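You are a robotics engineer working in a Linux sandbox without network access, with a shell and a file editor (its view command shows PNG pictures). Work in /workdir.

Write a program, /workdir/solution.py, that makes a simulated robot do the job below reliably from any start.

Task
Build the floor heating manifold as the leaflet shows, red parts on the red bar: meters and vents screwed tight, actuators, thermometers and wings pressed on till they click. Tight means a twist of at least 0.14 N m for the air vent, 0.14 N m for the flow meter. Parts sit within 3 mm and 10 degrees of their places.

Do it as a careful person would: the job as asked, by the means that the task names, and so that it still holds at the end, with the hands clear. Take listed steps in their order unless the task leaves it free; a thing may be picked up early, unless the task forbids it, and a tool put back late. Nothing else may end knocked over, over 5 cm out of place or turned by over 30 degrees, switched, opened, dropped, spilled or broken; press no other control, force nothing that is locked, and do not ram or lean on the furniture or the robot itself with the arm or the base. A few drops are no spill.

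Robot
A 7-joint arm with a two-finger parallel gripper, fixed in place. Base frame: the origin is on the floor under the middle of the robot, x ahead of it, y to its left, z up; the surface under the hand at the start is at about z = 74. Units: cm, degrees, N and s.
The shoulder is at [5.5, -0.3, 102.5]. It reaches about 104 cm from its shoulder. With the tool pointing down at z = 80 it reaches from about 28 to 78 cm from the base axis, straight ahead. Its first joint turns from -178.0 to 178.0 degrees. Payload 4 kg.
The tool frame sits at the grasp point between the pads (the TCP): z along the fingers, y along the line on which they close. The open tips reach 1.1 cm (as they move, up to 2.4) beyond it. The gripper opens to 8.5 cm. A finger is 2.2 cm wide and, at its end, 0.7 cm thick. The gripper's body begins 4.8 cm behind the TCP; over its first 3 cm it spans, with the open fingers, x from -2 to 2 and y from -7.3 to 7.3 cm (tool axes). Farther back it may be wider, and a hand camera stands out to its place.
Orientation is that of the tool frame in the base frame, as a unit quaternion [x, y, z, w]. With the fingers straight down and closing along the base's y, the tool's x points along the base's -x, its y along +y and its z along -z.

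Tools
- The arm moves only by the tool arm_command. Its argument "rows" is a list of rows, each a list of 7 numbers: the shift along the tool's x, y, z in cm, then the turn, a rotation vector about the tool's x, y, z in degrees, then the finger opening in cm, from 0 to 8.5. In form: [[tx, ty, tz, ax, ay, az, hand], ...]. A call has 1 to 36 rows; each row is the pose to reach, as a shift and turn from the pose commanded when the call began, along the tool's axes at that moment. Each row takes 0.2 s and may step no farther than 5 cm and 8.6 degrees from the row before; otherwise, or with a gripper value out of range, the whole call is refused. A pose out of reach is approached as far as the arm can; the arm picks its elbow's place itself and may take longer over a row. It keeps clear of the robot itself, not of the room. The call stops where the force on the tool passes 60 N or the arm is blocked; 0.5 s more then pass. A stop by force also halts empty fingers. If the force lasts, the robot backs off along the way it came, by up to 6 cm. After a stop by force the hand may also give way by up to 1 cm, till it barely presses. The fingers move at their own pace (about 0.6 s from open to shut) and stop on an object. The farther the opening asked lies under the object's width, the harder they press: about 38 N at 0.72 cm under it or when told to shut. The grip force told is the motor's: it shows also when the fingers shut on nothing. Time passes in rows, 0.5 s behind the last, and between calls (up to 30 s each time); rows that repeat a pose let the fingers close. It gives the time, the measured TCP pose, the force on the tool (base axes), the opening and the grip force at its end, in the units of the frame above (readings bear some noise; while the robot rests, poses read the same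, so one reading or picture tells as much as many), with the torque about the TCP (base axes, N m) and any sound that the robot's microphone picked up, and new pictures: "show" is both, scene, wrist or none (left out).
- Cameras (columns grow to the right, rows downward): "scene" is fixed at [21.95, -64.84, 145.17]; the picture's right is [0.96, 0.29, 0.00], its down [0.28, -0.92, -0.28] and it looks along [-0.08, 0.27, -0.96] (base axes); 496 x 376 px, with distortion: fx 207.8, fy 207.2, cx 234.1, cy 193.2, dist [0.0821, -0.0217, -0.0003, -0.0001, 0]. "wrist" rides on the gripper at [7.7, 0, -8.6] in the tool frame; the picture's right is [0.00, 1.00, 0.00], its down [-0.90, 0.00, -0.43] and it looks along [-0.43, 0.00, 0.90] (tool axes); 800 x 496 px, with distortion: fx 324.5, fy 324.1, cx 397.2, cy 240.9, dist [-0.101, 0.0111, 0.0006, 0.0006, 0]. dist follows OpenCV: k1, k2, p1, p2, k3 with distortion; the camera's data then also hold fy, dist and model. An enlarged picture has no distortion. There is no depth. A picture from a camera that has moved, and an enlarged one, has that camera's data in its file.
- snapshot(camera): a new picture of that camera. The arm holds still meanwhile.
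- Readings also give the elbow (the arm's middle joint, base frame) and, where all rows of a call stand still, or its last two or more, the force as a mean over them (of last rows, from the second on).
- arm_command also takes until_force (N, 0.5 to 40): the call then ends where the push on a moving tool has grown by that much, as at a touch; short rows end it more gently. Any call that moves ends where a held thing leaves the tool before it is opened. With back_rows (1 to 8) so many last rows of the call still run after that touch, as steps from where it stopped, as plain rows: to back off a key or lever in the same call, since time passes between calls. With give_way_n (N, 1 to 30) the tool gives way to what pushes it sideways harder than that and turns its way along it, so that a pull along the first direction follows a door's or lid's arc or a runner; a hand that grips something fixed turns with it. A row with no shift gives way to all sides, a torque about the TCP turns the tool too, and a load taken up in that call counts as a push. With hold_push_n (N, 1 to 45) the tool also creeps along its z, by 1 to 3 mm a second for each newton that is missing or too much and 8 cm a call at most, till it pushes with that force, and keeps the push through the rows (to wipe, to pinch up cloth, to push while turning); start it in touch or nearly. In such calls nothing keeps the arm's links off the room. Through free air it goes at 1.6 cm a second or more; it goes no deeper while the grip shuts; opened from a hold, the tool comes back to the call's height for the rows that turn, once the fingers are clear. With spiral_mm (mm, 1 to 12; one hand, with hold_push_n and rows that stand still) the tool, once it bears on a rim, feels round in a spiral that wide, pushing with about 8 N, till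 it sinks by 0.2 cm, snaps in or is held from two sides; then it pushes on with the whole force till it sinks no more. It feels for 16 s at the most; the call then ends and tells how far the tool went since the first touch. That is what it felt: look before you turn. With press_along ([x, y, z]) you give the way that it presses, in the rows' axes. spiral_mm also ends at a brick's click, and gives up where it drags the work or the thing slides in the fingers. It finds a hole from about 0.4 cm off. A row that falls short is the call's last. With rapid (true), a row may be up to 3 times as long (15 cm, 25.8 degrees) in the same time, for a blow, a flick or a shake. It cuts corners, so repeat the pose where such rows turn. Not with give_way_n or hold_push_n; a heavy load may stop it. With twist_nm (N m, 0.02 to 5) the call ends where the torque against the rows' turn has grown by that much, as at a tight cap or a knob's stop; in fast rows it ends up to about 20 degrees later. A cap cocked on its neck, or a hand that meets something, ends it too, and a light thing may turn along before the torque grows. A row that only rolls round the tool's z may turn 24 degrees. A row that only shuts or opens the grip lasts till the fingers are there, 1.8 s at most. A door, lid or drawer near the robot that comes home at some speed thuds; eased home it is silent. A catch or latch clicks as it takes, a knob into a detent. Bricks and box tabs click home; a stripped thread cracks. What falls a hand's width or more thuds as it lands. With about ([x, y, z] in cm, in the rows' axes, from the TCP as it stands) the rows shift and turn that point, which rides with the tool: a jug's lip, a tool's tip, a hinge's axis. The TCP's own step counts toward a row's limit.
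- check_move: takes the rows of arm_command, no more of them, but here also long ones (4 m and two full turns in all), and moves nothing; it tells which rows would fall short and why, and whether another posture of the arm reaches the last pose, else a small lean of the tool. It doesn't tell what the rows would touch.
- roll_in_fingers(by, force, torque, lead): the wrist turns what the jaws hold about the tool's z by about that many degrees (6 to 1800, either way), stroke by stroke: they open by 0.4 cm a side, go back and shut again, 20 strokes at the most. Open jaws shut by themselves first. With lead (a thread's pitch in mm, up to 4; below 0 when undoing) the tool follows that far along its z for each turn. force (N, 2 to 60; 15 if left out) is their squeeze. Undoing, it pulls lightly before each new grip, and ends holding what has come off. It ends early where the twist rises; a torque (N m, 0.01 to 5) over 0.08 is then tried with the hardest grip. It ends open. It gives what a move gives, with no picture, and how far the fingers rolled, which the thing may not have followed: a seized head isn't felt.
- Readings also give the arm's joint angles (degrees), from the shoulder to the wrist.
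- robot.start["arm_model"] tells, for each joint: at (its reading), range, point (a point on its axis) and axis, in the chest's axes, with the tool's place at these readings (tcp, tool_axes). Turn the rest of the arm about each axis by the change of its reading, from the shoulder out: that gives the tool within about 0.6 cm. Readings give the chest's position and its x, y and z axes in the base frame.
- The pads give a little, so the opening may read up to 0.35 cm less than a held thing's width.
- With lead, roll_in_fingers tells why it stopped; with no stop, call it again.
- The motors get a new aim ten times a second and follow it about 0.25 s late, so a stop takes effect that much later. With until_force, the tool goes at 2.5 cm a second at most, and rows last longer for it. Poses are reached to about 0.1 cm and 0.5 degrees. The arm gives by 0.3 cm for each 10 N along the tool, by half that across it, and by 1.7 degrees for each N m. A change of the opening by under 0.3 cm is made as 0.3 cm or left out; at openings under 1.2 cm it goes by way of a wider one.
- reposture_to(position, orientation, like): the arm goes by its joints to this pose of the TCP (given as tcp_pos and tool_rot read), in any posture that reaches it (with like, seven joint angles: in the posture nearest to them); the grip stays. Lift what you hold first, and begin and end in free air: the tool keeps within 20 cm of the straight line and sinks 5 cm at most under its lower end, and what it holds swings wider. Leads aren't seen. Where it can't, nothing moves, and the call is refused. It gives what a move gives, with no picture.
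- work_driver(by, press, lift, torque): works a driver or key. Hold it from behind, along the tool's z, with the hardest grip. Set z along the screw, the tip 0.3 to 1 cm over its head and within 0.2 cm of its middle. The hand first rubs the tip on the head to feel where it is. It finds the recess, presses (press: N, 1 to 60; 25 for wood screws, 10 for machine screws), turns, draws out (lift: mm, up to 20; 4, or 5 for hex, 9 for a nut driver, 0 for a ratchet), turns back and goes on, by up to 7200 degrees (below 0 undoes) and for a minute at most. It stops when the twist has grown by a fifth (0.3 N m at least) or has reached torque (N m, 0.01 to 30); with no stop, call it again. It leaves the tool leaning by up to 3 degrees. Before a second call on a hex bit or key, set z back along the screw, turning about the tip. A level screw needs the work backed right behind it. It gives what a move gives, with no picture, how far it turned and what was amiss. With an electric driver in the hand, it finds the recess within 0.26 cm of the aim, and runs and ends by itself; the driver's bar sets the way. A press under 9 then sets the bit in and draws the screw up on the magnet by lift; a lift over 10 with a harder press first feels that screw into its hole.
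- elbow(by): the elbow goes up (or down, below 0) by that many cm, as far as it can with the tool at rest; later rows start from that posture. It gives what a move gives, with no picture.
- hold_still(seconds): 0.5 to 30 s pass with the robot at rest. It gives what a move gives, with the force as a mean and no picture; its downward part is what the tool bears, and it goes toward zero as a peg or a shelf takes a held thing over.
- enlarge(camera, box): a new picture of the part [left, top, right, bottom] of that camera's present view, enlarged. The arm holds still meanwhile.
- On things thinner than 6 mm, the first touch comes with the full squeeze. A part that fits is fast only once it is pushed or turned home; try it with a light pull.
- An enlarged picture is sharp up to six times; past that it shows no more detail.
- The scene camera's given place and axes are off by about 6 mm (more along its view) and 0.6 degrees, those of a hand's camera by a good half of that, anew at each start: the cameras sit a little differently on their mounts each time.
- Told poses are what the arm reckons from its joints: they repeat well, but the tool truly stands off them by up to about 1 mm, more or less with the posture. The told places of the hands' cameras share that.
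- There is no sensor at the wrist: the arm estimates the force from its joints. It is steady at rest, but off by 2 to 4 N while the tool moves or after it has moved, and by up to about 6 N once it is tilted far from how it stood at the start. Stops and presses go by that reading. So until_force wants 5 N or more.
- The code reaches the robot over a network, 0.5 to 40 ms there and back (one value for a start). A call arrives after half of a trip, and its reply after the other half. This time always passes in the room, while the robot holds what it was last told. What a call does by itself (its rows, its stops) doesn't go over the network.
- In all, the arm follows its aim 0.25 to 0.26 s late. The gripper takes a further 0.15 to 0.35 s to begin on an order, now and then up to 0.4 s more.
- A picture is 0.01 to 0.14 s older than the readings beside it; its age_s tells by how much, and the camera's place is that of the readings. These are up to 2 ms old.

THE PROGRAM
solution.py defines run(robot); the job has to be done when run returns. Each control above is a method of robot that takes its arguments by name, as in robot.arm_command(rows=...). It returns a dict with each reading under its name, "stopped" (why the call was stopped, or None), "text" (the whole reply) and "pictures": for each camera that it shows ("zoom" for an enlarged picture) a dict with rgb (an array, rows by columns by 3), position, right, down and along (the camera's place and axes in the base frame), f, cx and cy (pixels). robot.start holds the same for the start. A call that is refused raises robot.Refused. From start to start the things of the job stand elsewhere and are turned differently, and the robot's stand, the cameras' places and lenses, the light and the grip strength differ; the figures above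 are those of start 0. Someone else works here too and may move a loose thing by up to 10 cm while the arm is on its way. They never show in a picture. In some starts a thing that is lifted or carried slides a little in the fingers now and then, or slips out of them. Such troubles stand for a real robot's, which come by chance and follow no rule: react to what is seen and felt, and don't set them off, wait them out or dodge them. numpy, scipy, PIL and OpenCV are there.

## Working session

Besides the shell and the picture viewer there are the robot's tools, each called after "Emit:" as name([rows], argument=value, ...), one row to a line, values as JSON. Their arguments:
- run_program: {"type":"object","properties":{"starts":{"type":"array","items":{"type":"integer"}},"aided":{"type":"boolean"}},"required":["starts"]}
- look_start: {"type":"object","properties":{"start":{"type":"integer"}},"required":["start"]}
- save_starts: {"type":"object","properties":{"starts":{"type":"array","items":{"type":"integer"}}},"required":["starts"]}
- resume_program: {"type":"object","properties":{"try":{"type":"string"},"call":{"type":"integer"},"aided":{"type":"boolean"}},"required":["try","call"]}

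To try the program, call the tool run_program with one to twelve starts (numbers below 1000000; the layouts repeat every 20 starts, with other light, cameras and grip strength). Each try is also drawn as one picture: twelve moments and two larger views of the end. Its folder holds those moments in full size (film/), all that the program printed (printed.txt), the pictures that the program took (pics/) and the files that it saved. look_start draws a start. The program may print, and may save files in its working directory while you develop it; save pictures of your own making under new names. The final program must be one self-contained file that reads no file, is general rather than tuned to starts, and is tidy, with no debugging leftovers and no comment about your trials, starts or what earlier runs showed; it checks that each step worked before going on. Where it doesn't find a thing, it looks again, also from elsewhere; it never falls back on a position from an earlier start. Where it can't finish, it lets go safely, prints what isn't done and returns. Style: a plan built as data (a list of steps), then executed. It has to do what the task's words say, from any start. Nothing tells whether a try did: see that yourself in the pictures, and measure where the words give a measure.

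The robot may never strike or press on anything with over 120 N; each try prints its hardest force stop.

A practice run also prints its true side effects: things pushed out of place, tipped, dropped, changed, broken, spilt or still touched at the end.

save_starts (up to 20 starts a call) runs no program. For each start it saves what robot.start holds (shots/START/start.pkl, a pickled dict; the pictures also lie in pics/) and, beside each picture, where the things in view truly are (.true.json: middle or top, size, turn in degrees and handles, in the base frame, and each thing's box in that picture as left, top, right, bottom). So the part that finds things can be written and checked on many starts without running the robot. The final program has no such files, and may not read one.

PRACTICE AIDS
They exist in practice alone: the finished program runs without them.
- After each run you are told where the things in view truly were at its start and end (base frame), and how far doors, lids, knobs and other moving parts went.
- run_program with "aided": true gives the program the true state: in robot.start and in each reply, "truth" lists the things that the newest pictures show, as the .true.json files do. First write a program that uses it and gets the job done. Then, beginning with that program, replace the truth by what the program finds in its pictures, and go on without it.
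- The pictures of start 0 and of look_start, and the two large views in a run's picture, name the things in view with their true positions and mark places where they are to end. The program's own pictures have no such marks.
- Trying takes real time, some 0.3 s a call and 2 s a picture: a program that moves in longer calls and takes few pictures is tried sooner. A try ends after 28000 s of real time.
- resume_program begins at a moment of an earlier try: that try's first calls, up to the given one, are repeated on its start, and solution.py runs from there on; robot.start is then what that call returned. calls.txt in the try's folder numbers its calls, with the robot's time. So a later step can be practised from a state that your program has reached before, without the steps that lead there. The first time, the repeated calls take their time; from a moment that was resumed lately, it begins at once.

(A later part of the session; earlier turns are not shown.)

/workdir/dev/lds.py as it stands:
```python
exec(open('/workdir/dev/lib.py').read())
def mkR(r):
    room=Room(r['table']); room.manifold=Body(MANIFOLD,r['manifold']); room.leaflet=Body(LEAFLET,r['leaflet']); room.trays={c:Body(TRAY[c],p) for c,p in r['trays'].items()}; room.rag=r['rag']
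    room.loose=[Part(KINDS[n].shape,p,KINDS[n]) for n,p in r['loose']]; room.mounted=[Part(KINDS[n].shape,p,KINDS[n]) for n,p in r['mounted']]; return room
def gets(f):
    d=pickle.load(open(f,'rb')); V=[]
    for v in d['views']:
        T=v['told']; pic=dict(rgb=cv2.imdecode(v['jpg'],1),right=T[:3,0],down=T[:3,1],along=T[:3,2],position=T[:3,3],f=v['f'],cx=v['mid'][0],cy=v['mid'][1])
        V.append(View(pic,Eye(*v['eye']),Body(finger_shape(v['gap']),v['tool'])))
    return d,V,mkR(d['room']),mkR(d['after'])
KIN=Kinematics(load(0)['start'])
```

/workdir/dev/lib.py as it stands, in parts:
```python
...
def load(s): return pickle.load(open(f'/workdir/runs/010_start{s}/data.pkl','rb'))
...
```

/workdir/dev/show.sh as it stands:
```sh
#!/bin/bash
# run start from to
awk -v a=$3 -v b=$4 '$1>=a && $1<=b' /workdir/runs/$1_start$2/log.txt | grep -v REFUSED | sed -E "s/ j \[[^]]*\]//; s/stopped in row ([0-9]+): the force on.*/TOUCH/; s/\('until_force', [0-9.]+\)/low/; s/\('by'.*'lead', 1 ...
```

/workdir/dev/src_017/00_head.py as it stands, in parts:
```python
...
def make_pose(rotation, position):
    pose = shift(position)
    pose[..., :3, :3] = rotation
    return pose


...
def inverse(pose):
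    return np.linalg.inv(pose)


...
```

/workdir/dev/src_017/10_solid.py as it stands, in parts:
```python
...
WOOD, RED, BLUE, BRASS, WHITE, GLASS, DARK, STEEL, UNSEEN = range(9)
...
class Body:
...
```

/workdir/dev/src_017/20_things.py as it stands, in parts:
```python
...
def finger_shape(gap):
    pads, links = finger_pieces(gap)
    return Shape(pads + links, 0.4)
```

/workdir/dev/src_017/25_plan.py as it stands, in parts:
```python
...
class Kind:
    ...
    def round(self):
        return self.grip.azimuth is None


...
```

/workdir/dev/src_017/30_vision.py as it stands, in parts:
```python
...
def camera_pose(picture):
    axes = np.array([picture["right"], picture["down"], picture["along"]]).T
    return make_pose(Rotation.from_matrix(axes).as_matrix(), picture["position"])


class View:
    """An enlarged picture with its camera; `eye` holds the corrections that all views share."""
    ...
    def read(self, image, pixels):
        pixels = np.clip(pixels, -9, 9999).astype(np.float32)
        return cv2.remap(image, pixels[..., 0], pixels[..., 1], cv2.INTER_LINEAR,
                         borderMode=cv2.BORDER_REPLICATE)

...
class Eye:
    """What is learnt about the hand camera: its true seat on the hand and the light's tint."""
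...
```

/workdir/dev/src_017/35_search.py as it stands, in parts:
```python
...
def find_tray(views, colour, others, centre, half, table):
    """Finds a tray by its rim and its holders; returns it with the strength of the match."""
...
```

```bash
cd /workdir; s(){ echo "--- $*"; dev/show.sh 018 $1 $2 $3 ${4:-175}; }; s 26 377 440 | grep -v "repo \["
```

```text
--- 26 377 440
 377 1054 . arm_ [64.14, 30.81, 79.71] F [-0.3, 0.1, -1.1] Tz -0.03 g 2.24
 377 1054 FORCED 1 [36.8 43.27 87.2]
 378 1059 . arm_ [36.78, 43.26, 89.38] F [0.8, 0.9, -0.6] Tz 0.08 g 3.72
 379 1060 . arm_ [36.78, 43.26, 89.38] F [0.8, 1.0, -0.5] Tz 0.08 g 0.0
 379 1060 TROUBLE in travel : the part slipped out
 380 1061 . arm_ [36.78, 43.26, 89.38] F [0.7, 1.1, -0.6] Tz 0.07 g 0.0
 381 1062 . arm_ [36.75, 43.27, 95.49] F [-0.9, 1.2, -1.4] Tz -0.15 g 0.0
 382 1064 . arm_ [36.75, 43.27, 95.38] F [-0.9, 0.9, -1.1] Tz -0.07 g 4.96
 383 1065 . arm_ [36.82, 43.27, 89.52] F [-0.9, 0.9, 0.1] Tz -0.15 g 4.96
 384 1065 MANIFOLD True [0.88, 0.88] moved [-0.01 -0.02 -0.01] err [-0.04 -0. 0.01] tilt 0/0 yaw -47/-47.0
 385 1065 SEAT None 1 best 0.4 0.37 err [0.08 0.25 -0.44] tilt 0/69 yaw 163/155.0
 391 1081 SEAT None 3 best 0.53 0.5 err [0.13 0.25 -0.45] tilt 0/69 yaw 163/155.0
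 391 1081 TROUBLE in make_fast : the part is not on its seat
 392 1083 . arm_ [40.82, 40.39, 103.21] F [-1.2, -1.7, -0.2] Tz -0.32 g 4.96
 393 1084 . arm_ [40.81, 40.39, 103.17] F [-1.1, -1.7, 0.3] Tz -0.31 g 4.96
 399 1094 TRUE [([50.8, 24.0, 76.0], 0), ([36.7, 43.0, 82.8], 69), ([54.6, 18.5, 76.0], 0)]
 399 1094 SURVEY [36.79 43.28 87.19] (18,) 11 [('vent', 8, 50, 90), ('wing', 27, 65, 101), ('actu', 57, 25, 0), ('ther', 47, 17, 0), ('inse', 51, 24, 0)]
 405 1107 TRUE [([50.8, 24.0, 76.0], 0), ([36.7, 43.0, 82.8], 69), ([54.6, 18.5, 76.0], 0)]
 405 1107 SURVEY [64.16 30.82 75.46] (18,) 11 [('actu', 68, 14, 0), ('ther', 47, 17, 0), ('wing', 60, 5, 101), ('vent', 72, 24, 90), ('actu', 63, 19, 0), ('actu', 57, 25, 0), 
 405 1107 PLAN valve insert [54.6 18.47 76.04] tilt 0 -> [36.83 43.25 80.9] tilt 0 cost 0.9 w 2.3 o 3.9 lean 0 0
 407 1114 . arm_ [54.58, 18.47, 84.17] F [-0.9, 0.2, 0.9] Tz 0.16 g 3.88
 408 1114 CONFIRM True [0.99] moved [-0.06 0.03 0.] err [-0.06 -0.01 0.04] tilt 0/0 yaw -146/115.0
 409 1114 . arm_ [54.59, 18.47, 84.18] F [-0.9, 0.3, 0.9] Tz 0.17 g 3.88
 410 1118 . arm_ low [54.52, 18.48, 78.18] F [-1.5, 0.3, 1.9] Tz 0.22 g 3.88
 411 1119 . arm_ [54.53, 18.49, 78.18] F [-1.5, 0.1, 2.0] Tz 0.22 g 2.28
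 412 1119 NOTE [0.97] moved [0. 0. 0.] [-0. -0. -0.] bias [0.01 0.03 0.01] err [-0.06 -0. -0.06] tilt 0/0 yaw -146/115.0
 413 1120 . arm_ [54.49, 18.47, 80.24] F [-0.3, 0.8, -1.7] Tz -0.25 g 2.28
 414 1124 . arm_ [36.85, 43.28, 89.35] F [-0.3, 0.6, 1.1] Tz 0.04 g 2.28
 414 1124 GLIDE True 1 [-4. 0. -7. -0. 5. 0. -4.]
 415 1124 LOAD [0.97] moved [0. -0. 0.] [-0. 0. -0.] bias [0.01 0.03 0.01] err [-0.04 -0.01 0.01] tilt 0/0 yaw -122/140.0
 416 1124 MANIFOLD True [0.81, 0.81] moved [-0.01 -0.01 0.07] err [-0.01 -0. 0.01] tilt 0/0 yaw -47/-47.0
 417 1126 . arm_ low [36.81, 43.24, 87.69] F [-1.2, -1.9, 6.3] Tz 0.07 g 2.28
 418 1127 . arm_ low [36.81, 43.25, 87.69] F [-1.9, -3.1, 11.5] Tz 0.08 g 2.28
 419 1128 . arm_ low [36.91, 43.38, 87.58] F [-1.4, -0.2, 14.0] Tz 0.08 g 2.28
 420 1129 . arm_ low [36.98, 43.66, 87.3] F [-0.2, 0.7, 2.2] Tz 0.2 g 2.28 TOUCH
 421 1146 . arm_ ('hold_push_n', 8) ('spiral_mm', 3) [36.84, 43.67, 87.3] F [2.9, 5.4, 6.1] Tz -0.02 g 2.28 the tool went since the first touch: [-0.13, -0.05, 0.02]
 422 1149 . arm_ ('hold_push_n', 33) [36.86, 43.69, 84.23] F [-0.7, 0.0, 2.0] Tz -0.03 g 2.24 stops so far: 1, the hardest at 60 N TOUCH
 423 1150 . arm_ [36.86, 43.68, 84.21] F [-0.3, 0.8, 0.2] Tz -0.02 g 3.28 heard: thud stops so far: 1, the hardest at 60 N
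 424 1151 . arm_ [36.85, 43.29, 89.48] F [-1.0, 0.0, -0.6] Tz -0.17 g 3.28 stops so far: 1, the hardest at 60 N
 425 1151 MANIFOLD True [0.88, 0.88] moved [0.03 -0.39 0.25] err [0.01 -0. 0.01] tilt 0/0 yaw -46/-47.0
 426 1151 SEAT None 1 best 0.16 0.14 err [5.51 5.16 6.06] tilt 0/90 yaw -121/-175.0
 432 1163 SEAT None 3 best 0.3 0.21 err [5.51 5.19 6.06] tilt 0/90 yaw -121/-175.0
 432 1163 TROUBLE in make_fast : the part is not on its seat
 433 1165 . arm_ [35.18, 38.22, 103.15] F [-1.5, -2.2, 2.3] Tz -0.3 g 3.28 stops so far: 1, the hardest at 60 N
 434 1166 . arm_ [35.17, 38.22, 103.16] F [-1.7, -2.4, 2.6] Tz -0.31 g 5.0 stops so far: 1, the hardest at 60 N
 440 1178 TRUE [([50.8, 24.0, 76.0], 0), ([31.0, 37.8, 76.3], 90), ([43.6, 50.4, 75.2], 90)]
 440 1178 SURVEY [36.91 43.74 82.09] (18,) 12 [('vent', 8, 50, 90), ('wing', 27, 65, 101), ('ther', 47, 17, 0), ('actu', 57, 25, 0), ('inse', 51, 24, 0), ('inse', 44, 50, 90),
 440 1178 PLAN valve insert [50.82 23.97 76.06] tilt 0 -> [36.51 42.99 80.91] tilt 0 cost 1.0 w 2.3 o 3.9 lean 0 0
```

```bash
cd /workdir; s(){ echo "--- $*"; dev/show.sh 018 $1 $2 $3 ${4:-200}; }; s 21 375 600 | grep -v " \. \|GLIDE\|NOTE\|LOAD\|MANIF"; s 21 790 800
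```

```text
--- 21 375 600
 377 1050 SEAT (array([0.01, -0. , -0.01]), 0) 1 best 1.0 1.0 err [-0.23 0.05 -0.15] tilt 0/0 yaw 10/-9.0
 377 1050 DONE valve insert at -5 cm on the blue bar
 377 1050 STEP valve insert at 0 cm on the blue bar
 383 1065 TRUE [([50.7, 0.0, 82.4], 0), ([41.9, -40.6, 76.0], 0), ([49.0, -33.3, 76.1], 2)]
 383 1065 SURVEY [60.62 -0.38 76.76] (12,) 7 [('vent', 44, 24, 90), ('actu', 57, -28, 1), ('inse', 51, 0, 0), ('vent', 61, -11, 81), ('inse', 49, -10, 136)]
 389 1082 TRUE [([50.7, 0.0, 82.4], 0), ([41.9, -40.6, 76.0], 0), ([49.0, -33.3, 76.1], 2)]
 389 1082 SURVEY [50.55 0.49 76.76] (12,) 7 [('vent', 44, 24, 90), ('ther', 56, 32, 4), ('actu', 57, -28, 1), ('vent', 61, -11, 81), ('inse', 49, -10, 136), ('inse', 60, -11, 0)]
 395 1098 TRUE [([50.7, 0.0, 82.4], 0), ([41.9, -40.6, 76.0], 0), ([49.0, -33.3, 76.1], 2)]
 395 1098 SURVEY [49.41 29.97 74.63] (20,) 7 [('ther', 50, 36, 1), ('vent', 44, 24, 90), ('wing', 44, 36, 101)]
 401 1120 TRUE [([50.7, 0.0, 82.4], 0), ([41.9, -40.6, 76.0], 0), ([49.0, -33.3, 76.1], 2)]
 401 1120 SURVEY [52.52 -5.14 78.] (20,) 5 [('actu', 57, -28, 1), ('vent', 44, 24, 90), ('ther', 39, -26, 3)]
 407 1138 TRUE [([50.7, 0.0, 82.4], 0), ([41.9, -40.6, 76.0], 0), ([49.0, -33.3, 76.1], 2)]
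 407 1138 SURVEY [49.4 29.97 74.63] (20,) 5 [('vent', 44, 24, 90), ('ther', 50, 36, 1), ('wing', 44, 36, 101)]
 407 1138 TROUBLE in travel : the arm finds no way
 411 1149 TRUE [([50.7, 0.0, 82.4], 0), ([41.9, -40.6, 76.0], 0), ([49.0, -33.3, 76.1], 2)]
 411 1149 SURVEY [66.51 40.35 74.63] (20,) 5 [('vent', 44, 24, 90), ('wing', 44, 36, 101), ('ther', 50, 36, 2)]
 417 1162 TRUE [([50.7, 0.0, 82.4], 0), ([41.9, -40.6, 76.0], 0), ([49.0, -33.3, 76.1], 2)]
 417 1162 SURVEY [39.04 47.07 74.63] (20,) 5 [('vent', 44, 24, 90), ('ther', 50, 36, 1), ('wing', 44, 36, 101)]
 423 1174 TRUE [([50.7, 0.0, 82.4], 0), ([41.9, -40.6, 76.0], 0), ([49.0, -33.3, 76.1], 2)]
 423 1174 SURVEY [32.31 19.6 74.63] (20,) 6 [('vent', 44, 24, 90), ('ther', 50, 36, 0), ('wing', 44, 36, 101), ('inse', 51, 0, 0)]
 429 1201 TRUE [([50.7, 0.0, 82.4], 0), ([41.9, -40.6, 76.0], 0), ([49.0, -33.3, 76.1], 2)]
 429 1201 SURVEY [59.78 12.87 74.63] (20,) 8 [('ther', 50, 36, 0), ('wing', 44, 36, 101), ('vent', 44, 24, 90), ('inse', 60, -1, 0), ('inse', 55, -1, 0), ('vent', 51, 0, 28)]
 435 1220 TRUE [([50.7, 0.0, 82.4], 0), ([41.9, -40.6, 76.0], 0), ([49.0, -33.3, 76.1], 2)]
 435 1220 SURVEY [72.42 -7.09 78.] (20,) 6 [('actu', 57, -28, 1), ('vent', 51, 0, 28)]
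 441 1237 TRUE [([50.7, 0.0, 82.4], 0), ([41.9, -40.6, 76.0], 0), ([49.0, -33.3, 76.1], 2)]
 441 1237 SURVEY [54.47 14.76 78.] (20,) 7 [('ther', 50, 36, 0), ('wing', 44, 36, 101), ('vent', 44, 24, 90), ('vent', 61, -1, 69), ('inse', 56, -1, 0)]
 447 1254 TRUE [([50.7, 0.0, 82.4], 0), ([41.9, -40.6, 76.0], 0), ([49.0, -33.3, 76.1], 2)]
 447 1254 SURVEY [32.61 -3.19 78.] (20,) 7 [('ther', 39, -26, 3), ('vent', 44, 24, 90), ('vent', 61, -1, 69), ('inse', 56, -1, 0)]
 453 1267 TRUE [([50.7, 0.0, 82.4], 0), ([41.9, -40.6, 76.0], 0), ([49.0, -33.3, 76.1], 2)]
 453 1267 SURVEY [50.57 -25.05 78.] (20,) 11 [('vent', 61, -1, 69), ('inse', 56, -1, 0), ('actu', 56, -36, 0), ('actu', 57, -28, 0), ('actu', 56, -44, 0), ('ther', 39, -26, 3), ('inse', 38, -34, 104),
 453 1267 PLAN valve insert [38.39 -34.26 76.76] tilt 104 -> [52.5 25.2 74.48] tilt 0 cost 31.7 w 2.3 o 3.9 lean -48 54
 456 1278 CONFIRM False [0.22, 0.35] moved [0. 0. 0.] err [-3.51 6.34 0.76] tilt 104/0 yaw -91/-19.0
 456 1278 TROUBLE in advance : the part is not where it was
 464 1293 TRUE [([50.7, 0.0, 82.4], 0), ([41.9, -40.6, 76.0], 0), ([49.0, -33.3, 76.1], 2)]
 464 1293 SURVEY [38.39 -34.26 76.76] (18,) 11 [('actu', 56, -36, 0), ('actu', 57, -28, 0), ('actu', 56, -44, 0), ('wing', 64, -40, 101), ('ther', 39, -26, 1), ('inse', 39, -34, 29)]
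 464 1293 PLAN valve insert [38.54 -34.08 77.06] tilt 29 -> [52.5 25.2 74.48] tilt 0 cost 24.1 w 2.3 o 3.9 lean -18 9
 467 1305 CONFIRM False [0.3, 0.23] moved [0. 0. 0.] err [-3.36 6.52 1.06] tilt 29/0 yaw -12/-19.0
 467 1305 TROUBLE in advance : the part is not where it was
 475 1325 TRUE [([50.7, 0.0, 82.4], 0), ([41.9, -40.6, 76.0], 0), ([49.0, -33.3, 76.1], 2)]
 475 1325 SURVEY [38.54 -34.08 77.06] (18,) 11 [('actu', 56, -36, 0), ('actu', 57, -28, 0), ('actu', 56, -44, 0), ('wing', 64, -40, 101), ('ther', 39, -26, 2), ('inse', 42, -41, 0)]
 475 1325 PLAN valve insert [41.79 -40.52 76.1] tilt 0 -> [55.45 -0.38 80.8] tilt 0 cost 0.9 w 2.3 o 3.9 lean 0 0
 478 1334 CONFIRM True [0.98] moved [-0.03 -0.01 -0.] err [-0.15 0.07 0.1] tilt 0/0 yaw -2/-19.0
 497 1376 SEAT (array([0.01, 0.03, 0.07]), 0) 1 best 1.0 1.0 err [-0.27 0.07 0.03] tilt 0/0 yaw 40/22.0
 497 1376 DONE valve insert at 0 cm on the blue bar
 497 1376 STEP valve insert at 5 cm on the blue bar
 503 1391 TRUE [([50.7, 0.0, 82.3], 0), ([55.7, -0.4, 82.3], 0), ([49.0, -33.3, 76.1], 2)]
 503 1391 SURVEY [55.61 -0.68 76.75] (12,) 9 [('vent', 44, 24, 90), ('actu', 57, -28, 0), ('ther', 39, -26, 2), ('inse', 50, -10, 0)]
 509 1411 TRUE [([50.7, 0.0, 82.3], 0), ([55.7, -0.4, 82.3], 0), ([49.0, -33.3, 76.1], 2)]
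 509 1411 SURVEY [49.38 29.95 74.63] (20,) 9 [('vent', 44, 24, 90), ('ther', 50, 36, 2), ('wing', 44, 36, 101)]
 515 1428 TRUE [([50.7, 0.0, 82.3], 0), ([55.7, -0.4, 82.3], 0), ([49.0, -33.3, 76.1], 2)]
 515 1428 SURVEY [52.5 -5.12 78.] (20,) 8 [('actu', 56, -36, 0), ('actu', 57, -28, 0), ('ther', 39, -26, 2), ('vent', 44, 24, 90)]
 521 1442 TRUE [([50.7, 0.0, 82.3], 0), ([55.7, -0.4, 82.3], 0), ([49.0, -33.3, 76.1], 2)]
 521 1442 SURVEY [49.38 29.98 74.63] (20,) 8 [('vent', 44, 24, 90), ('ther', 50, 36, 1), ('wing', 44, 36, 101)]
 521 1442 TROUBLE in travel : the arm finds no way
 525 1453 TRUE [([50.7, 0.0, 82.3], 0), ([55.7, -0.4, 82.3], 0), ([49.0, -33.3, 76.1], 2)]
 525 1453 SURVEY [66.48 40.32 74.63] (20,) 8 [('vent', 44, 24, 90), ('ther', 50, 36, 1), ('wing', 44, 36, 101)]
 531 1469 TRUE [([50.7, 0.0, 82.3], 0), ([55.7, -0.4, 82.3], 0), ([49.0, -33.3, 76.1], 2)]
 531 1469 SURVEY [39. 47.05 74.63] (20,) 8 [('vent', 44, 24, 90), ('ther', 50, 36, 1), ('wing', 44, 36, 101)]
 537 1488 TRUE [([50.7, 0.0, 82.3], 0), ([55.7, -0.4, 82.3], 0), ([49.0, -33.3, 76.1], 2)]
 537 1488 SURVEY [32.28 19.58 74.63] (20,) 9 [('ther', 50, 36, 1), ('wing', 44, 36, 101), ('vent', 44, 24, 90), ('vent', 50, 0, 0)]
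 543 1508 TRUE [([50.7, 0.0, 82.3], 0), ([55.7, -0.4, 82.3], 0), ([49.0, -33.3, 76.1], 2)]
 543 1508 SURVEY [59.75 12.85 74.63] (20,) 10 [('ther', 50, 36, 1), ('wing', 44, 36, 101), ('vent', 44, 24, 90), ('vent', 51, 0, 133), ('inse', 60, -2, 51)]
 549 1522 TRUE [([50.7, 0.0, 82.3], 0), ([55.7, -0.4, 82.3], 0), ([49.0, -33.3, 76.1], 2)]
 549 1522 SURVEY [72.4 -7.06 78.] (20,) 10 [('actu', 57, -28, 0), ('vent', 51, 0, 133), ('inse', 54, -12, 84)]
 549 1522 PLAN valve insert [54. -11.9 75.54] tilt 84 -> [52.85 23.8 75.5] tilt 84 cost 49.7 w 0.4 o 2.0 lean -14 -14
 553 1531 CONFIRM False [0.01, 0.07] moved [0. 0. 0.] err [-1.7 -11.5 -6.76] tilt 84/0 yaw -14/22.0
 553 1531 TROUBLE in advance : the part is not where it was
 562 1546 TRUE [([50.7, 0.0, 82.3], 0), ([55.7, -0.4, 82.3], 0), ([49.0, -33.3, 76.1], 2)]
 562 1546 SURVEY [54. -11.9 75.54] (18,) 9 [('actu', 56, -36, 0), ('actu', 57, -28, 0), ('wing', 64, -40, 101), ('ther', 40, -26, 2), ('vent', 39, -33, 90)]
 568 1559 TRUE [([50.7, 0.0, 82.3], 0), ([55.7, -0.4, 82.3], 0), ([49.0, -33.3, 76.1], 2)]
 568 1559 SURVEY [49.34 29.98 74.63] (20,) 9 [('ther', 50, 36, 1), ('vent', 44, 24, 90), ('wing', 44, 36, 101)]
 574 1577 TRUE [([50.7, 0.0, 82.3], 0), ([55.7, -0.4, 82.3], 0), ([49.0, -33.3, 76.1], 2)]
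 574 1577 SURVEY [52.5 -5.12 78.] (20,) 9 [('actu', 56, -36, 0), ('actu', 57, -28, 0), ('ther', 40, -26, 2), ('vent', 39, -33, 90), ('vent', 44, 24, 90)]
 580 1591 TRUE [([50.7, 0.0, 82.3], 0), ([55.7, -0.4, 82.3], 0), ([49.0, -33.3, 76.1], 2)]
 580 1591 SURVEY [49.36 29.99 74.63] (20,) 9 [('ther', 50, 36, 2), ('vent', 44, 24, 89), ('wing', 44, 36, 101)]
 586 1608 TRUE [([50.7, 0.0, 82.3], 0), ([55.7, -0.4, 82.3], 0), ([49.0, -33.3, 76.1], 2)]
 586 1608 SURVEY [66.43 40.37 74.63] (20,) 9 [('vent', 44, 24, 89), ('wing', 44, 36, 101), ('ther', 50, 36, 1)]
 592 1620 TRUE [([50.7, 0.0, 82.3], 0), ([55.7, -0.4, 82.3], 0), ([49.0, -33.3, 76.1], 2)] RSS 314
 592 1620 SURVEY [38.95 47.07 74.63] (20,) 9 [('vent', 44, 24, 89), ('ther', 50, 36, 1), ('wing', 44, 36, 101)]
 598 1638 TRUE [([50.7, 0.0, 82.3], 0), ([55.7, -0.4, 82.3], 0), ([49.0, -33.3, 76.1], 2)]
 598 1638 SURVEY [32.25 19.59 74.63] (20,) 9 [('vent', 44, 24, 90), ('wing', 44, 36, 101), ('ther', 49, 36, 0)]
--- 21 790 800
 790 2144 . arm_ [65.07, -11.28, 94.04] F [1.7, 0.3, 2.9] Tz 0.26 g 4.48
 791 2144 MANIFOLD True [0.8, 0.79] moved [-0. -0. 0.09] err [-0.15 0.11 -0.1] tilt 0/0 yaw -5/-5.0
 792 2144 SEAT (array([0.02, -0.01, 0.16]), 0) 1 best 0.99 0.98 err [-0.22 0.1 0.] tilt 0/0 yaw 160/-82.0
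 792 2144 DONE air vent at 10.5 cm on the red bar
 792 2144 STEP air vent at 10.5 cm on the blue bar
 792 2144 PLAN air vent [38.54 -33.38 76.09] tilt 89 -> [52.49 24.5 74.48] tilt 0 cost 28.1 w 3.2 o 4.8 lean -43 44
 793 2148 . repo [38.45, -34.19, 82.99] F [1.8, -1.0, 2.6] Tz 0.33 g 4.48
 794 2150 . arm_ [38.44, -34.21, 83.0] F [1.7, -1.0, 2.5] Tz 0.29 g 4.8
 795 2150 CONFIRM True [0.99] moved [0.03 -0.04 0.16] err [-0.13 0.09 0.05] tilt 90/90 yaw -5/-5.0
 796 2151 . arm_ [38.43, -34.25, 83.15] F [1.9, -0.5, 1.4] Tz 0.36 g 4.8
 797 2154 . arm_ low [38.48, -34.17, 77.6] F [0.6, -1.4, 2.6] Tz 0.07 g 4.8 TOUCH
 797 2154 TROUBLE in advance : the fingers met something on the way to the part
 798 2155 . arm_ [38.54, -34.21, 83.65] F [2.6, -1.7, 1.9] Tz 0.66 g 4.8
 799 2157 . arm_ [38.53, -34.22, 83.64] F [2.6, -1.7, 1.9] Tz 0.64 g 5.09
 800 2160 . repo [47.33, -29.51, 101.6] F [0.8, 1.3, 1.1] Tz 0.04 g 5.09
```

```bash
cd /workdir; dev/show.sh 018 21 20 45 330 | grep -v "repo \["; sed -n '/^def edge_map/,/^def rest_ups/p' dev/src/35_search.py; ls runs/018_start21/pics | head -12; grep -H -m2 " SURVEY" runs/018*/log.txt | cut -c10-80
```

```text
 21 58 . arm_ [52.48, -11.26, 103.54] F [0.4, -2.0, 1.2] Tz 0.13 g 1.15 RSS 260
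 23 64 . arm_ low [54.74, -10.39, 84.13] F [-0.7, -0.7, 3.0] Tz 0.27 g 1.15 TOUCH
 24 65 . arm_ [54.71, -10.37, 88.13] F [2.8, 0.3, 2.2] Tz 0.07 g 1.15
 25 67 . arm_ [54.73, -10.38, 88.14] F [3.1, 0.4, 2.4] Tz 0.08 g 8.51
 25 67 CAL table 73.88 [-0.13 0.61 1.17 0.29 0.01 -0.19] err [-0.11 0.11 -0.12] tilt 0/0 yaw -5/-5.0
 31 83 SURVEY [49.46 30.03 74.63] (25, 1) 9 [('ther', 56, 32, 3), ('vent', 44, 24, 90), ('mete', 55, 41, 97), ('mete', 58, 24, 97), ('mete', 64, 30, 80), ('wing', 44, 36, 101), ('ring', 49, 30, 1), ('ring', 49, 22, 1), ('ring', 67, 39, 3)]
 37 106 SURVEY [49.45 30.03 74.63] (25, 2) 4 [('vent', 44, 24, 90), ('inse', 53, 41, 91), ('inse', 58, 25, 92), ('inse', 65, 31, 74)] RSS 287
 37 106 STEP flow meter at -5 cm on the red bar
 43 126 TRUE [([54.7, 40.5, 75.8], 97), ([63.9, 30.3, 75.6], 80)]
 43 126 SURVEY [49.35 30.02 74.63] (20,) 9 [('vent', 44, 24, 90), ('ther', 56, 32, 4), ('mete', 58, 24, 97), ('mete', 55, 41, 97), ('wing', 44, 36, 101), ('mete', 64, 30, 80), ('ring', 49, 22, 1), ('ring', 49, 30, 2), ('ring', 67, 39, 0)]
 43 126 PLAN flow meter [58.18 23.86 75.62] tilt 97 -> [53.2 25.91 74.48] tilt 0 cost 28.3 w 2.4 o 4.0 lean -47 49
 45 141 . arm_ [58.01, 24.34, 83.37] F [0.3, -1.8, 2.6] Tz 0.03 g 4.06
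def edge_map(views, others, grid):
    """The edges on a level plane, as complex numbers with twice the angle of their normals."""
    total, count = np.zeros(grid.shape[:2], np.complex64), np.zeros(grid.shape[:2], np.uint8)
    for view in views:
        pixels = np.array([view.project(row) for row in grid], np.float32)
        hidden = view.read(view.covered([*others, view.fingers], 0.6).astype(np.uint8), pixels)
        seen = view.within(pixels, 4) & (hidden == 0)
        image = np.log(view.read(cv2.GaussianBlur(view.rgb, (0, 0), 0.6), pixels).astype(np.float32) + 30)
        edge = sum(((cv2.Sobel(band, -1, 0, 1) + 1j * cv2.Sobel(band, -1, 1, 0)) / 8) ** 2
                   for band in cv2.split(image)) / 3
        size = np.sqrt(np.abs(edge)) + 1e-6
        total += seen * edge / size / (size + 0.03)
        count += seen
    return total / np.maximum(count, 1)


def tray_lines(colour):
    """Points (as complex numbers) and normals of a tray's rim and of its holders' tops."""
    rim, holders = [], []
    for inset in (0, RIM_WIDTH):
        x, y = TRAY_HALF - inset
        corners = np.array([x + 1j * y, 1j * y - x, -x - 1j * y, x - 1j * y])
        rim += [(a + t * (b - a), 1j * (b - a) / abs(b - a))
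                for a, b in zip(corners, np.roll(corners, 1)) for t in np.linspace(0.03, 0.97, 25)]
    for x, y in HOLDERS[colour]:
        holders += [(x + 1j * y + radius * out, out) for radius in (0.87, 1.5)
                    for out in np.exp(2j * np.pi * np.arange(16) / 16)]
    return np.array(rim).T, np.array(holders).T


def find_tray(views, colour, others, centre, half, table):
    """Finds a tray by its rim and its holders; returns it with the strength of the match."""
    step = 0.2
    grid = ground_grid(centre, half + 20, step, table + TRAY_RIM)
    edges, corner = edge_map(views, others, grid), complex(*grid[0, 0, :2])
    blurred = gaussian_filter(edges, 2).astype(np.complex64)
    rim, holders = tray_lines(colour)

    def strength(image, lines, tries):
        spin = np.exp(1j * np.radians(tries[:, 2:]))
        at = (tries[:, :1] + 1j * tries[:, 1:2] + spin * lines[0] - corner) / step
        i, j = (np.clip(np.rint(part), 0, len(image) - 1).astype(int) for part in (at.real, at.imag))
        return (image[i, j] / (spin * lines[1]) ** 2).real.mean(1)

    guesses, coarse = [], blurred[::3, ::3]
    for yaw in range(0, 180, 3):
        spin, kernel = np.exp(1j * np.radians(yaw)), np.zeros((65, 65), np.complex64)
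        at = spin * rim[0] / (3 * step) + 32.5 * (1 + 1j)
        np.add.at(kernel, (at.real.astype(int), at.imag.astype(int)), (spin * rim[1]) ** 2)
        score = sum(cv2.filter2D(part(coarse).copy(), -1, part(kernel).copy(),
                                 borderType=cv2.BORDER_CONSTANT) for part in (np.real, np.imag))
        peaks = np.argwhere((score == cv2.dilate(score, np.ones((15, 15)))) & (score > 0.6 * score.max()))
        guesses += [(score[i, j], *grid[3 * i, 3 * j, :2], yaw) for i, j in peaks]
    rated, draws = [], np.random.default_rng(0).normal(size=(8, 60, 3))
    for _, x, y, yaw in sorted(guesses, reverse=True)[:10]:
        for guess in ([x, y, yaw + quarter] for quarter in (0, 180)):
            for draw, spread in zip(draws, np.geomspace(0.4, 0.05, len(draws))):
                tries = guess + draw * spread * [1, 1, 4]
                score = strength(edges, rim, tries) + strength(edges, holders, tries)
                guess = tries[np.argsort(-score)[:6]].mean(0)
            rated.append((strength(edges, rim, guess[None])[0] * strength(edges, holders, guess[None])[0],
                          *guess))
    score, x, y, yaw = max(rated, default=(0, 0, 0, 0))
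    return Body(TRAY[colour], shift([x, y, table]) @ turn(UP, yaw)), np.sqrt(max(score, 0))


def rest_ups(kind, top=EY):
000_scene.json
000_scene.png
000_wrist.json
000_wrist.png
003_zoom.json
003_zoom.png
005_zoom.json
005_zoom.png
007_zoom.json
007_zoom.png
010_zoom.json
010_zoom.png
start20/log.txt:  32   85 SURVEY [ 52.69 -18.3   74.75] (25, 1) 9 [('th
start20/log.txt:  38  105 SURVEY [  7.15 -64.49  74.75] (25, 2) 18 [('a
start21/log.txt:  31   83 SURVEY [49.46 30.03 74.63] (25, 1) 9 [('ther'
start21/log.txt:  37  106 SURVEY [49.45 30.03 74.63] (25, 2) 4 [('vent'
start22/log.txt:  32   82 SURVEY [ 55.39 -21.68  74.73] (25, 1) 9 [('ve
start22/log.txt:  38  101 SURVEY [  9.68 -67.61  74.73] (25, 2) 18 [('a
start23/log.txt:  32   87 SURVEY [55.53 39.4  74.75] (25, 1) 9 [('vent'
start23/log.txt:  38  109 SURVEY [ 55.55 -25.41  74.75] (25, 2) 18 [('a
start26/log.txt:  33   86 SURVEY [11.27 60.13 74.73] (25, 1) 9 [('vent'
start26/log.txt:  39  108 SURVEY [57.29 14.21 74.73] (25, 2) 18 [('vent
start29/log.txt:  31   82 SURVEY [54.51 21.15 74.74] (25, 1) 9 [('vent'
start29/log.txt:  37  102 SURVEY [ 55.56 -45.43  74.74] (25, 2) 18 [('a
start32/log.txt:  31   79 SURVEY [55.61 29.51 74.74] (25, 1) 9 [('vent'
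start32/log.txt:  37  102 SURVEY [ 55.56 -35.49  74.74] (25, 2) 18 [('a
start33/log.txt:  31   82 SURVEY [48.73 34.33 74.75] (25, 1) 9 [('vent'
start33/log.txt:  37  103 SURVEY [ 50.62 -30.55  74.75] (25, 2) 18 [('a
start34/log.txt:  33   86 SURVEY [14.82 56.53 74.75] (25, 1) 9 [('vent'
start34/log.txt:  39  106 SURVEY [60.83 10.58 74.75] (25, 2) 18 [('actu
start36/log.txt:  33   86 SURVEY [ 53.12 -25.43  74.74] (25, 1) 9 [('th
start36/log.txt:  39  105 SURVEY [  7.14 -71.36  74.74] (25, 2) 18 [('a
start38/log.txt:  32   85 SURVEY [ 63.81 -14.92  74.75] (25, 1) 9 [('ve
start38/log.txt:  38  108 SURVEY [ 17.87 -60.82  74.75] (25, 2) 18 [('a
start39/log.txt:  32   83 SURVEY [ 52.81 -10.53  74.75] (25, 1) 9 [('th
start39/log.txt:  38  100 SURVEY [  7.02 -57.21  74.75] (25, 2) 18 [('a
```

```bash
cd /workdir; ls runs/018_start21/pics | grep json | head -14 | tr '\n' ' '; cat runs/018_start21/pics/003_zoom.json; head -14 runs/018_start21/calls.txt | cut -c1-200; head -22 runs/018_start21/log.txt | cut -c1-120; python - <<'E'
import cv2,glob,numpy as np
fs=sorted(glob.glob('/workdir/runs/018_start21/pics/*zoom.png'))[:6]
ims=[cv2.resize(cv2.imread(f),(530,329)) for f in fs]
cv2.imwrite('/workdir/v/a.png',np.vstack([np.hstack(ims[:3]),np.hstack(ims[3:])]))
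E
```

```text
000_scene.json 000_wrist.json 003_zoom.json 005_zoom.json 007_zoom.json 010_zoom.json 012_zoom.json 015_zoom.json 018_zoom.json 021_zoom.json 024_zoom.json 026_zoom.json 036_zoom.json 038_zoom.json {"position": [17.46, 43.24, 124.23], "right": [0.9672, -0.254, 0.0045], "down": [-0.2535, -0.9661, -0.0472], "along": [0.0164, 0.0446, -0.9989], "f": 254.6, "cx": 398.6, "cy": 243.0, "age_s": 0.04}1 7.9 s reposture_to
2 8.0 s enlarge
3 10.3 s reposture_to
4 10.3 s enlarge
5 12.7 s reposture_to
6 12.8 s enlarge
7 15.1 s reposture_to
8 15.2 s enlarge
9 17.5 s reposture_to
10 17.6 s enlarge
11 26.3 s reposture_to
12 26.3 s enlarge
13 34.3 s reposture_to
14 34.3 s enlarge
   1    8   . repo [16.85, 40.52, 112.97] F [0.3, -0.5, 1.5] Tz 0.13 g 8.51 j [-3  0 54  1] RSS 109
   3   10   . repo [39.57, 25.23, 113.02] F [3.0, -0.8, 1.7] Tz 0.32 g 8.51 j [ 5  0 55  0]
   5   13   . repo [47.97, -0.03, 113.01] F [1.3, -0.4, 2.5] Tz 0.34 g 8.51 j [ 2  0 55  0]
   7   15   . repo [39.55, -25.31, 113.0] F [1.6, -0.2, 2.1] Tz 0.04 g 8.51 j [ 2 -1 55  1]
   9   18   . repo [16.83, -40.56, 112.96] F [0.5, 0.4, 0.2] Tz 0.22 g 8.51 j [ 3  0 55  0]
  11   26   . repo [48.41, 3.79, 101.83] F [1.8, 0.6, 1.9] Tz 0.05 g 8.51 j [ 0 29 75 -8] RSS 231
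  13   34   . repo [54.47, -11.09, 98.58] F [0.1, -2.1, 1.3] Tz 0.1 g 8.51 j [ -2  -7  74 134]
  15   42   . repo [39.83, -4.04, 102.29] F [-0.4, -0.9, 2.3] Tz 0.4 g 8.51 j [-1 -2 36  4]
  17   50   . repo [53.9, 0.07, 98.72] F [2.1, 1.2, 1.3] Tz 0.14 g 8.51 j [   2    9   64 -135]
  19   54   . repo [52.41, -11.27, 103.57] F [0.4, -1.8, 0.8] Tz 0.13 g 8.51 j [  0 -21  86 -65]
  21   58   . arm_ [52.48, -11.26, 103.54] F [0.4, -2.0, 1.2] Tz 0.13 g 1.15 j [  0 -21  86 -65] RSS 260
  22   60   . repo [54.74, -10.4, 87.25] F [-1.0, -1.4, 0.3] Tz 0.34 g 1.15 j [  2  -1  54 -82]
  23   64   . arm_ ('until_force', 6.0) [54.74, -10.39, 84.13] F [-0.7, -0.7, 3.0] Tz 0.27 g 1.15 j [  2  -2  49 -81] st
  24   65   . arm_ [54.71, -10.37, 88.13] F [2.8, 0.3, 2.2] Tz 0.07 g 1.15 j [  2  -2  55 -81]
  25   67   . arm_ [54.73, -10.38, 88.14] F [3.1, 0.4, 2.4] Tz 0.08 g 8.51 j [  2  -2  55 -81]
  25   67 CAL table 73.88 [-0.13  0.61  1.17  0.29  0.01 -0.19] err [-0.11  0.11 -0.12] tilt 0/0 yaw -5/-5.0
  26   76   . repo [37.43, 39.18, 105.53] F [0.3, 0.2, 2.8] Tz 0.06 g 8.51 j [-1 26 89 -6]
  28   79   . repo [35.44, 21.51, 104.83] F [0.8, 0.2, 3.7] Tz 0.25 g 8.51 j [  0   5  41 -10]
  30   83   . repo [56.93, 16.99, 105.54] F [0.0, -1.2, 2.0] Tz -0.01 g 8.51 j [ -1 -23 100  12]
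  31   83 SURVEY [49.46 30.03 74.63] (25, 1) 9 [('ther', 56, 32, 3), ('vent', 44, 24, 90), ('mete', 55, 41, 97), ('mete'
  32   94   . repo [40.43, 38.6, 106.72] F [0.7, 0.3, 1.1] Tz 0.19 g 8.51 j [-2 23 92 31]
  34  100   . repo [38.38, 15.88, 103.97] F [3.0, -1.0, 0.7] Tz 0.45 g 8.51 j [  2 -29  43 131]
```

View /workdir/v/a.png

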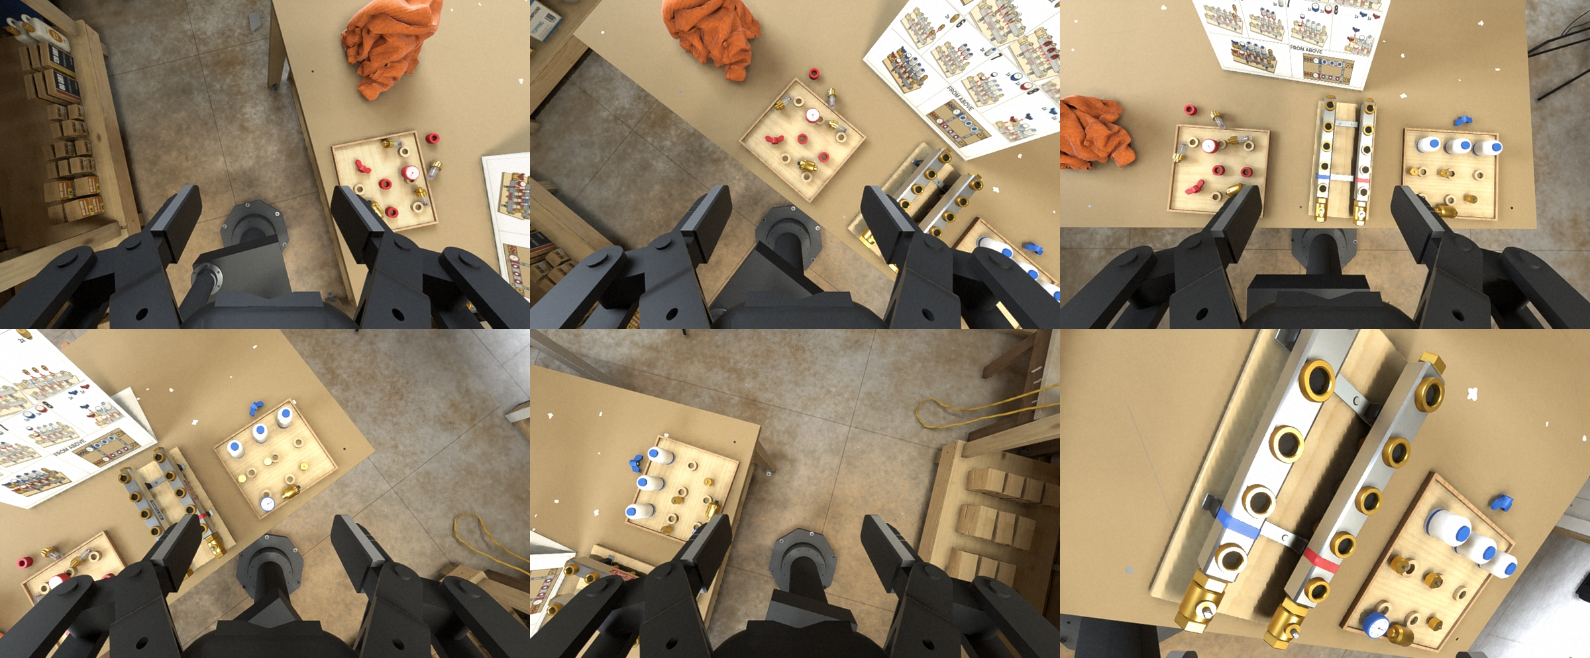

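```bash
cd /workdir; sed -n 1,26p dev/src/35_search.py; sed -n '/^def find_rag/,/^def edge_map/p' dev/src/35_search.py; cat > dev/ldp.py <<'E'
exec(open('/workdir/dev/lds.py').read())
import json,re
S0=load(0)['start']; T0=make_pose(Rotation.from_quat(S0['tool_rot']).as_matrix(),S0['tcp_pos']); LENS=inverse(T0)@camera_pose(S0['pictures']['wrist'])
def pan_views(run):
    f=sorted(glob.glob(run+'/d*_confirm.pkl'))[0]; d=pickle.load(open(f,'rb')); eye=Eye(*d['eye']); V=[]
    for j in sorted(glob.glob(run+'/pics/*zoom.json'))[:5]:
        p=json.load(open(j)); p['rgb']=cv2.imread(j[:-4]+'png')[...,::-1].copy()
        if p['f']<300: V.append(View(p,eye,Body(finger_shape(8.5),camera_pose(p)@inverse(LENS))))
    return V,mkR(d['room'])
E
cat > dev/t34.py <<'E'
exec(open('/workdir/dev/ldp.py').read())
for run in sorted(glob.glob('runs/01[478]_start*'))[int(sys.argv[1])::2]:
    V,R=pan_views(run); o=[R.manifold,R.leaflet]; out=[]
    places=[t.centre for t in R.trays.values()] if '018_start21' not in run else [R.trays[RED].centre,np.array([49,-35,74])]
    for p in places: out+=[round(find_tray(V,c,o,p,6,R.table)[1],2) for c in (RED,BLUE)]
    print(run[5:],len(V),out,[round(float(np.linalg.norm(p-R.manifold.centre))) for p in places],flush=True)
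E
python dev/t34.py 0 > /tmp/o0 & python dev/t34.py 1 > /tmp/o1; wait; cat /tmp/o0 /tmp/o1 | sed 's/np.float64//g'
```

```text
def disc(radius):
    return cv2.getStructuringElement(cv2.MORPH_ELLIPSE, (2 * radius + 1, 2 * radius + 1))


def ground_grid(centre, half, step, height):
    ticks = np.arange(-half, half + step / 2, step)
    x, y = np.meshgrid(centre[0] + ticks, centre[1] + ticks, indexing="ij")
    return np.stack([x, y, np.full_like(x, height)], -1)


def ground_map(views, images, grid):
    """The mean of what the views' images show at the grid's points; zeros count as unseen."""
    total, count = np.zeros((2, *grid.shape[:2]))
    for view, image in zip(views, images):
        pixels = view.project(grid)
        value = view.read(image.astype(np.float32), pixels) * view.within(pixels)
        total, count = total + value, count + (value != 0)
    return total / np.maximum(count, 1), count


def coloured_places(views, votes, colour, grid, least=-40):
    """The grid's points at which the views show this colour."""
    mean, count = ground_map(views, [ballot[colour] for ballot in votes], grid)
    return grid[(mean > least) & (count > 0)]


def find_rag(views, others, table):
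    """Points on the table that an orange cloth covers in every view."""
    images = []
    for view in views:
        u, v, _ = view.balanced()
        orange = (u > 0.3) & (v > 0.05) & (v < u + 0.1)
        images.append(np.where(view.covered([*others, view.fingers]), 0, np.where(orange, 1, -1)))
    grid = ground_grid((25, 0), 100, 1, table + 3)
    cloth = cv2.morphologyEx((ground_map(views, images, grid)[0] > 0.3).astype(np.uint8),
                             cv2.MORPH_OPEN, np.ones((3, 3)))
    return grid[cv2.dilate(cloth, np.ones((3, 3))) > 0]


def edge_map(views, others, grid):
014_start0 5 [(0.59), (0.49), (0.37), (0.52)] [33, 33]
014_start14 5 [(0.56), (0.37), (0.4), (0.57)] [33, 33]
014_start18 5 [(0.55), (0.35), (0.26), (0.47)] [32, 34]
014_start6 5 [(0.61), (0.38), (0.38), (0.58)] [32, 33]
017_start1 5 [(0.6), (0.54), (0.36), (0.54)] [36, 31]
017_start11 5 [(0.53), (0.44), (0.38), (0.55)] [33, 34]
017_start15 5 [(0.64), (0.38), (0.41), (0.59)] [32, 33]
017_start19 5 [(0.64), (0.43), (0.43), (0.56)] [33, 33]
017_start4 5 [(0.59), (0.37), (0.26), (0.51)] [31, 34]
017_start7 5 [(0.54), (0.43), (0.34), (0.5)] [30, 36]
018_start20 5 [(0.54), (0.44), (0.35), (0.48)] [33, 33]
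018_start22 5 [(0.62), (0.38), (0.39), (0.55)] [30, 36]
018_start26 5 [(0.62), (0.37), (0.36), (0.55)] [32, 33]
018_start32 5 [(0.7), (0.44), (0.37), (0.56)] [30, 36]
018_start34 5 [(0.55), (0.37), (0.39), (0.55)] [33, 33]
018_start38 5 [(0.58), (0.37), (0.26), (0.49)] [32, 34]
014_start13 5 [(0.6), (0.51), (0.41), (0.6)] [35, 30]
014_start16 5 [(0.58), (0.37), (0.38), (0.51)] [33, 33]
014_start2 5 [(0.62), (0.39), (0.38), (0.54)] [29, 36]
014_start9 5 [(0.62), (0.38), (0.33), (0.5)] [35, 32]
017_start10 5 [(0.55), (0.36), (0.36), (0.45)] [29, 36]
017_start12 5 [(0.66), (0.41), (0.33), (0.52)] [30, 36]
017_start17 5 [(0.6), (0.36), (0.29), (0.47)] [31, 35]
017_start3 5 [(0.54), (0.44), (0.37), (0.55)] [33, 32]
017_start5 5 [(0.61), (0.36), (0.34), (0.51)] [32, 33]
017_start8 5 [(0.64), (0.49), (0.37), (0.52)] [35, 33]
018_start21 5 [(0.61), (0.54), (0.35), (0.52)] [35, 30]
018_start23 5 [(0.51), (0.44), (0.34), (0.51)] [33, 32]
018_start29 5 [(0.61), (0.37), (0.35), (0.54)] [35, 32]
018_start33 5 [(0.6), (0.52), (0.43), (0.61)] [35, 30]
018_start36 5 [(0.65), (0.45), (0.43), (0.56)] [33, 33]
018_start39 5 [(0.64), (0.43), (0.39), (0.56)] [33, 33]
```

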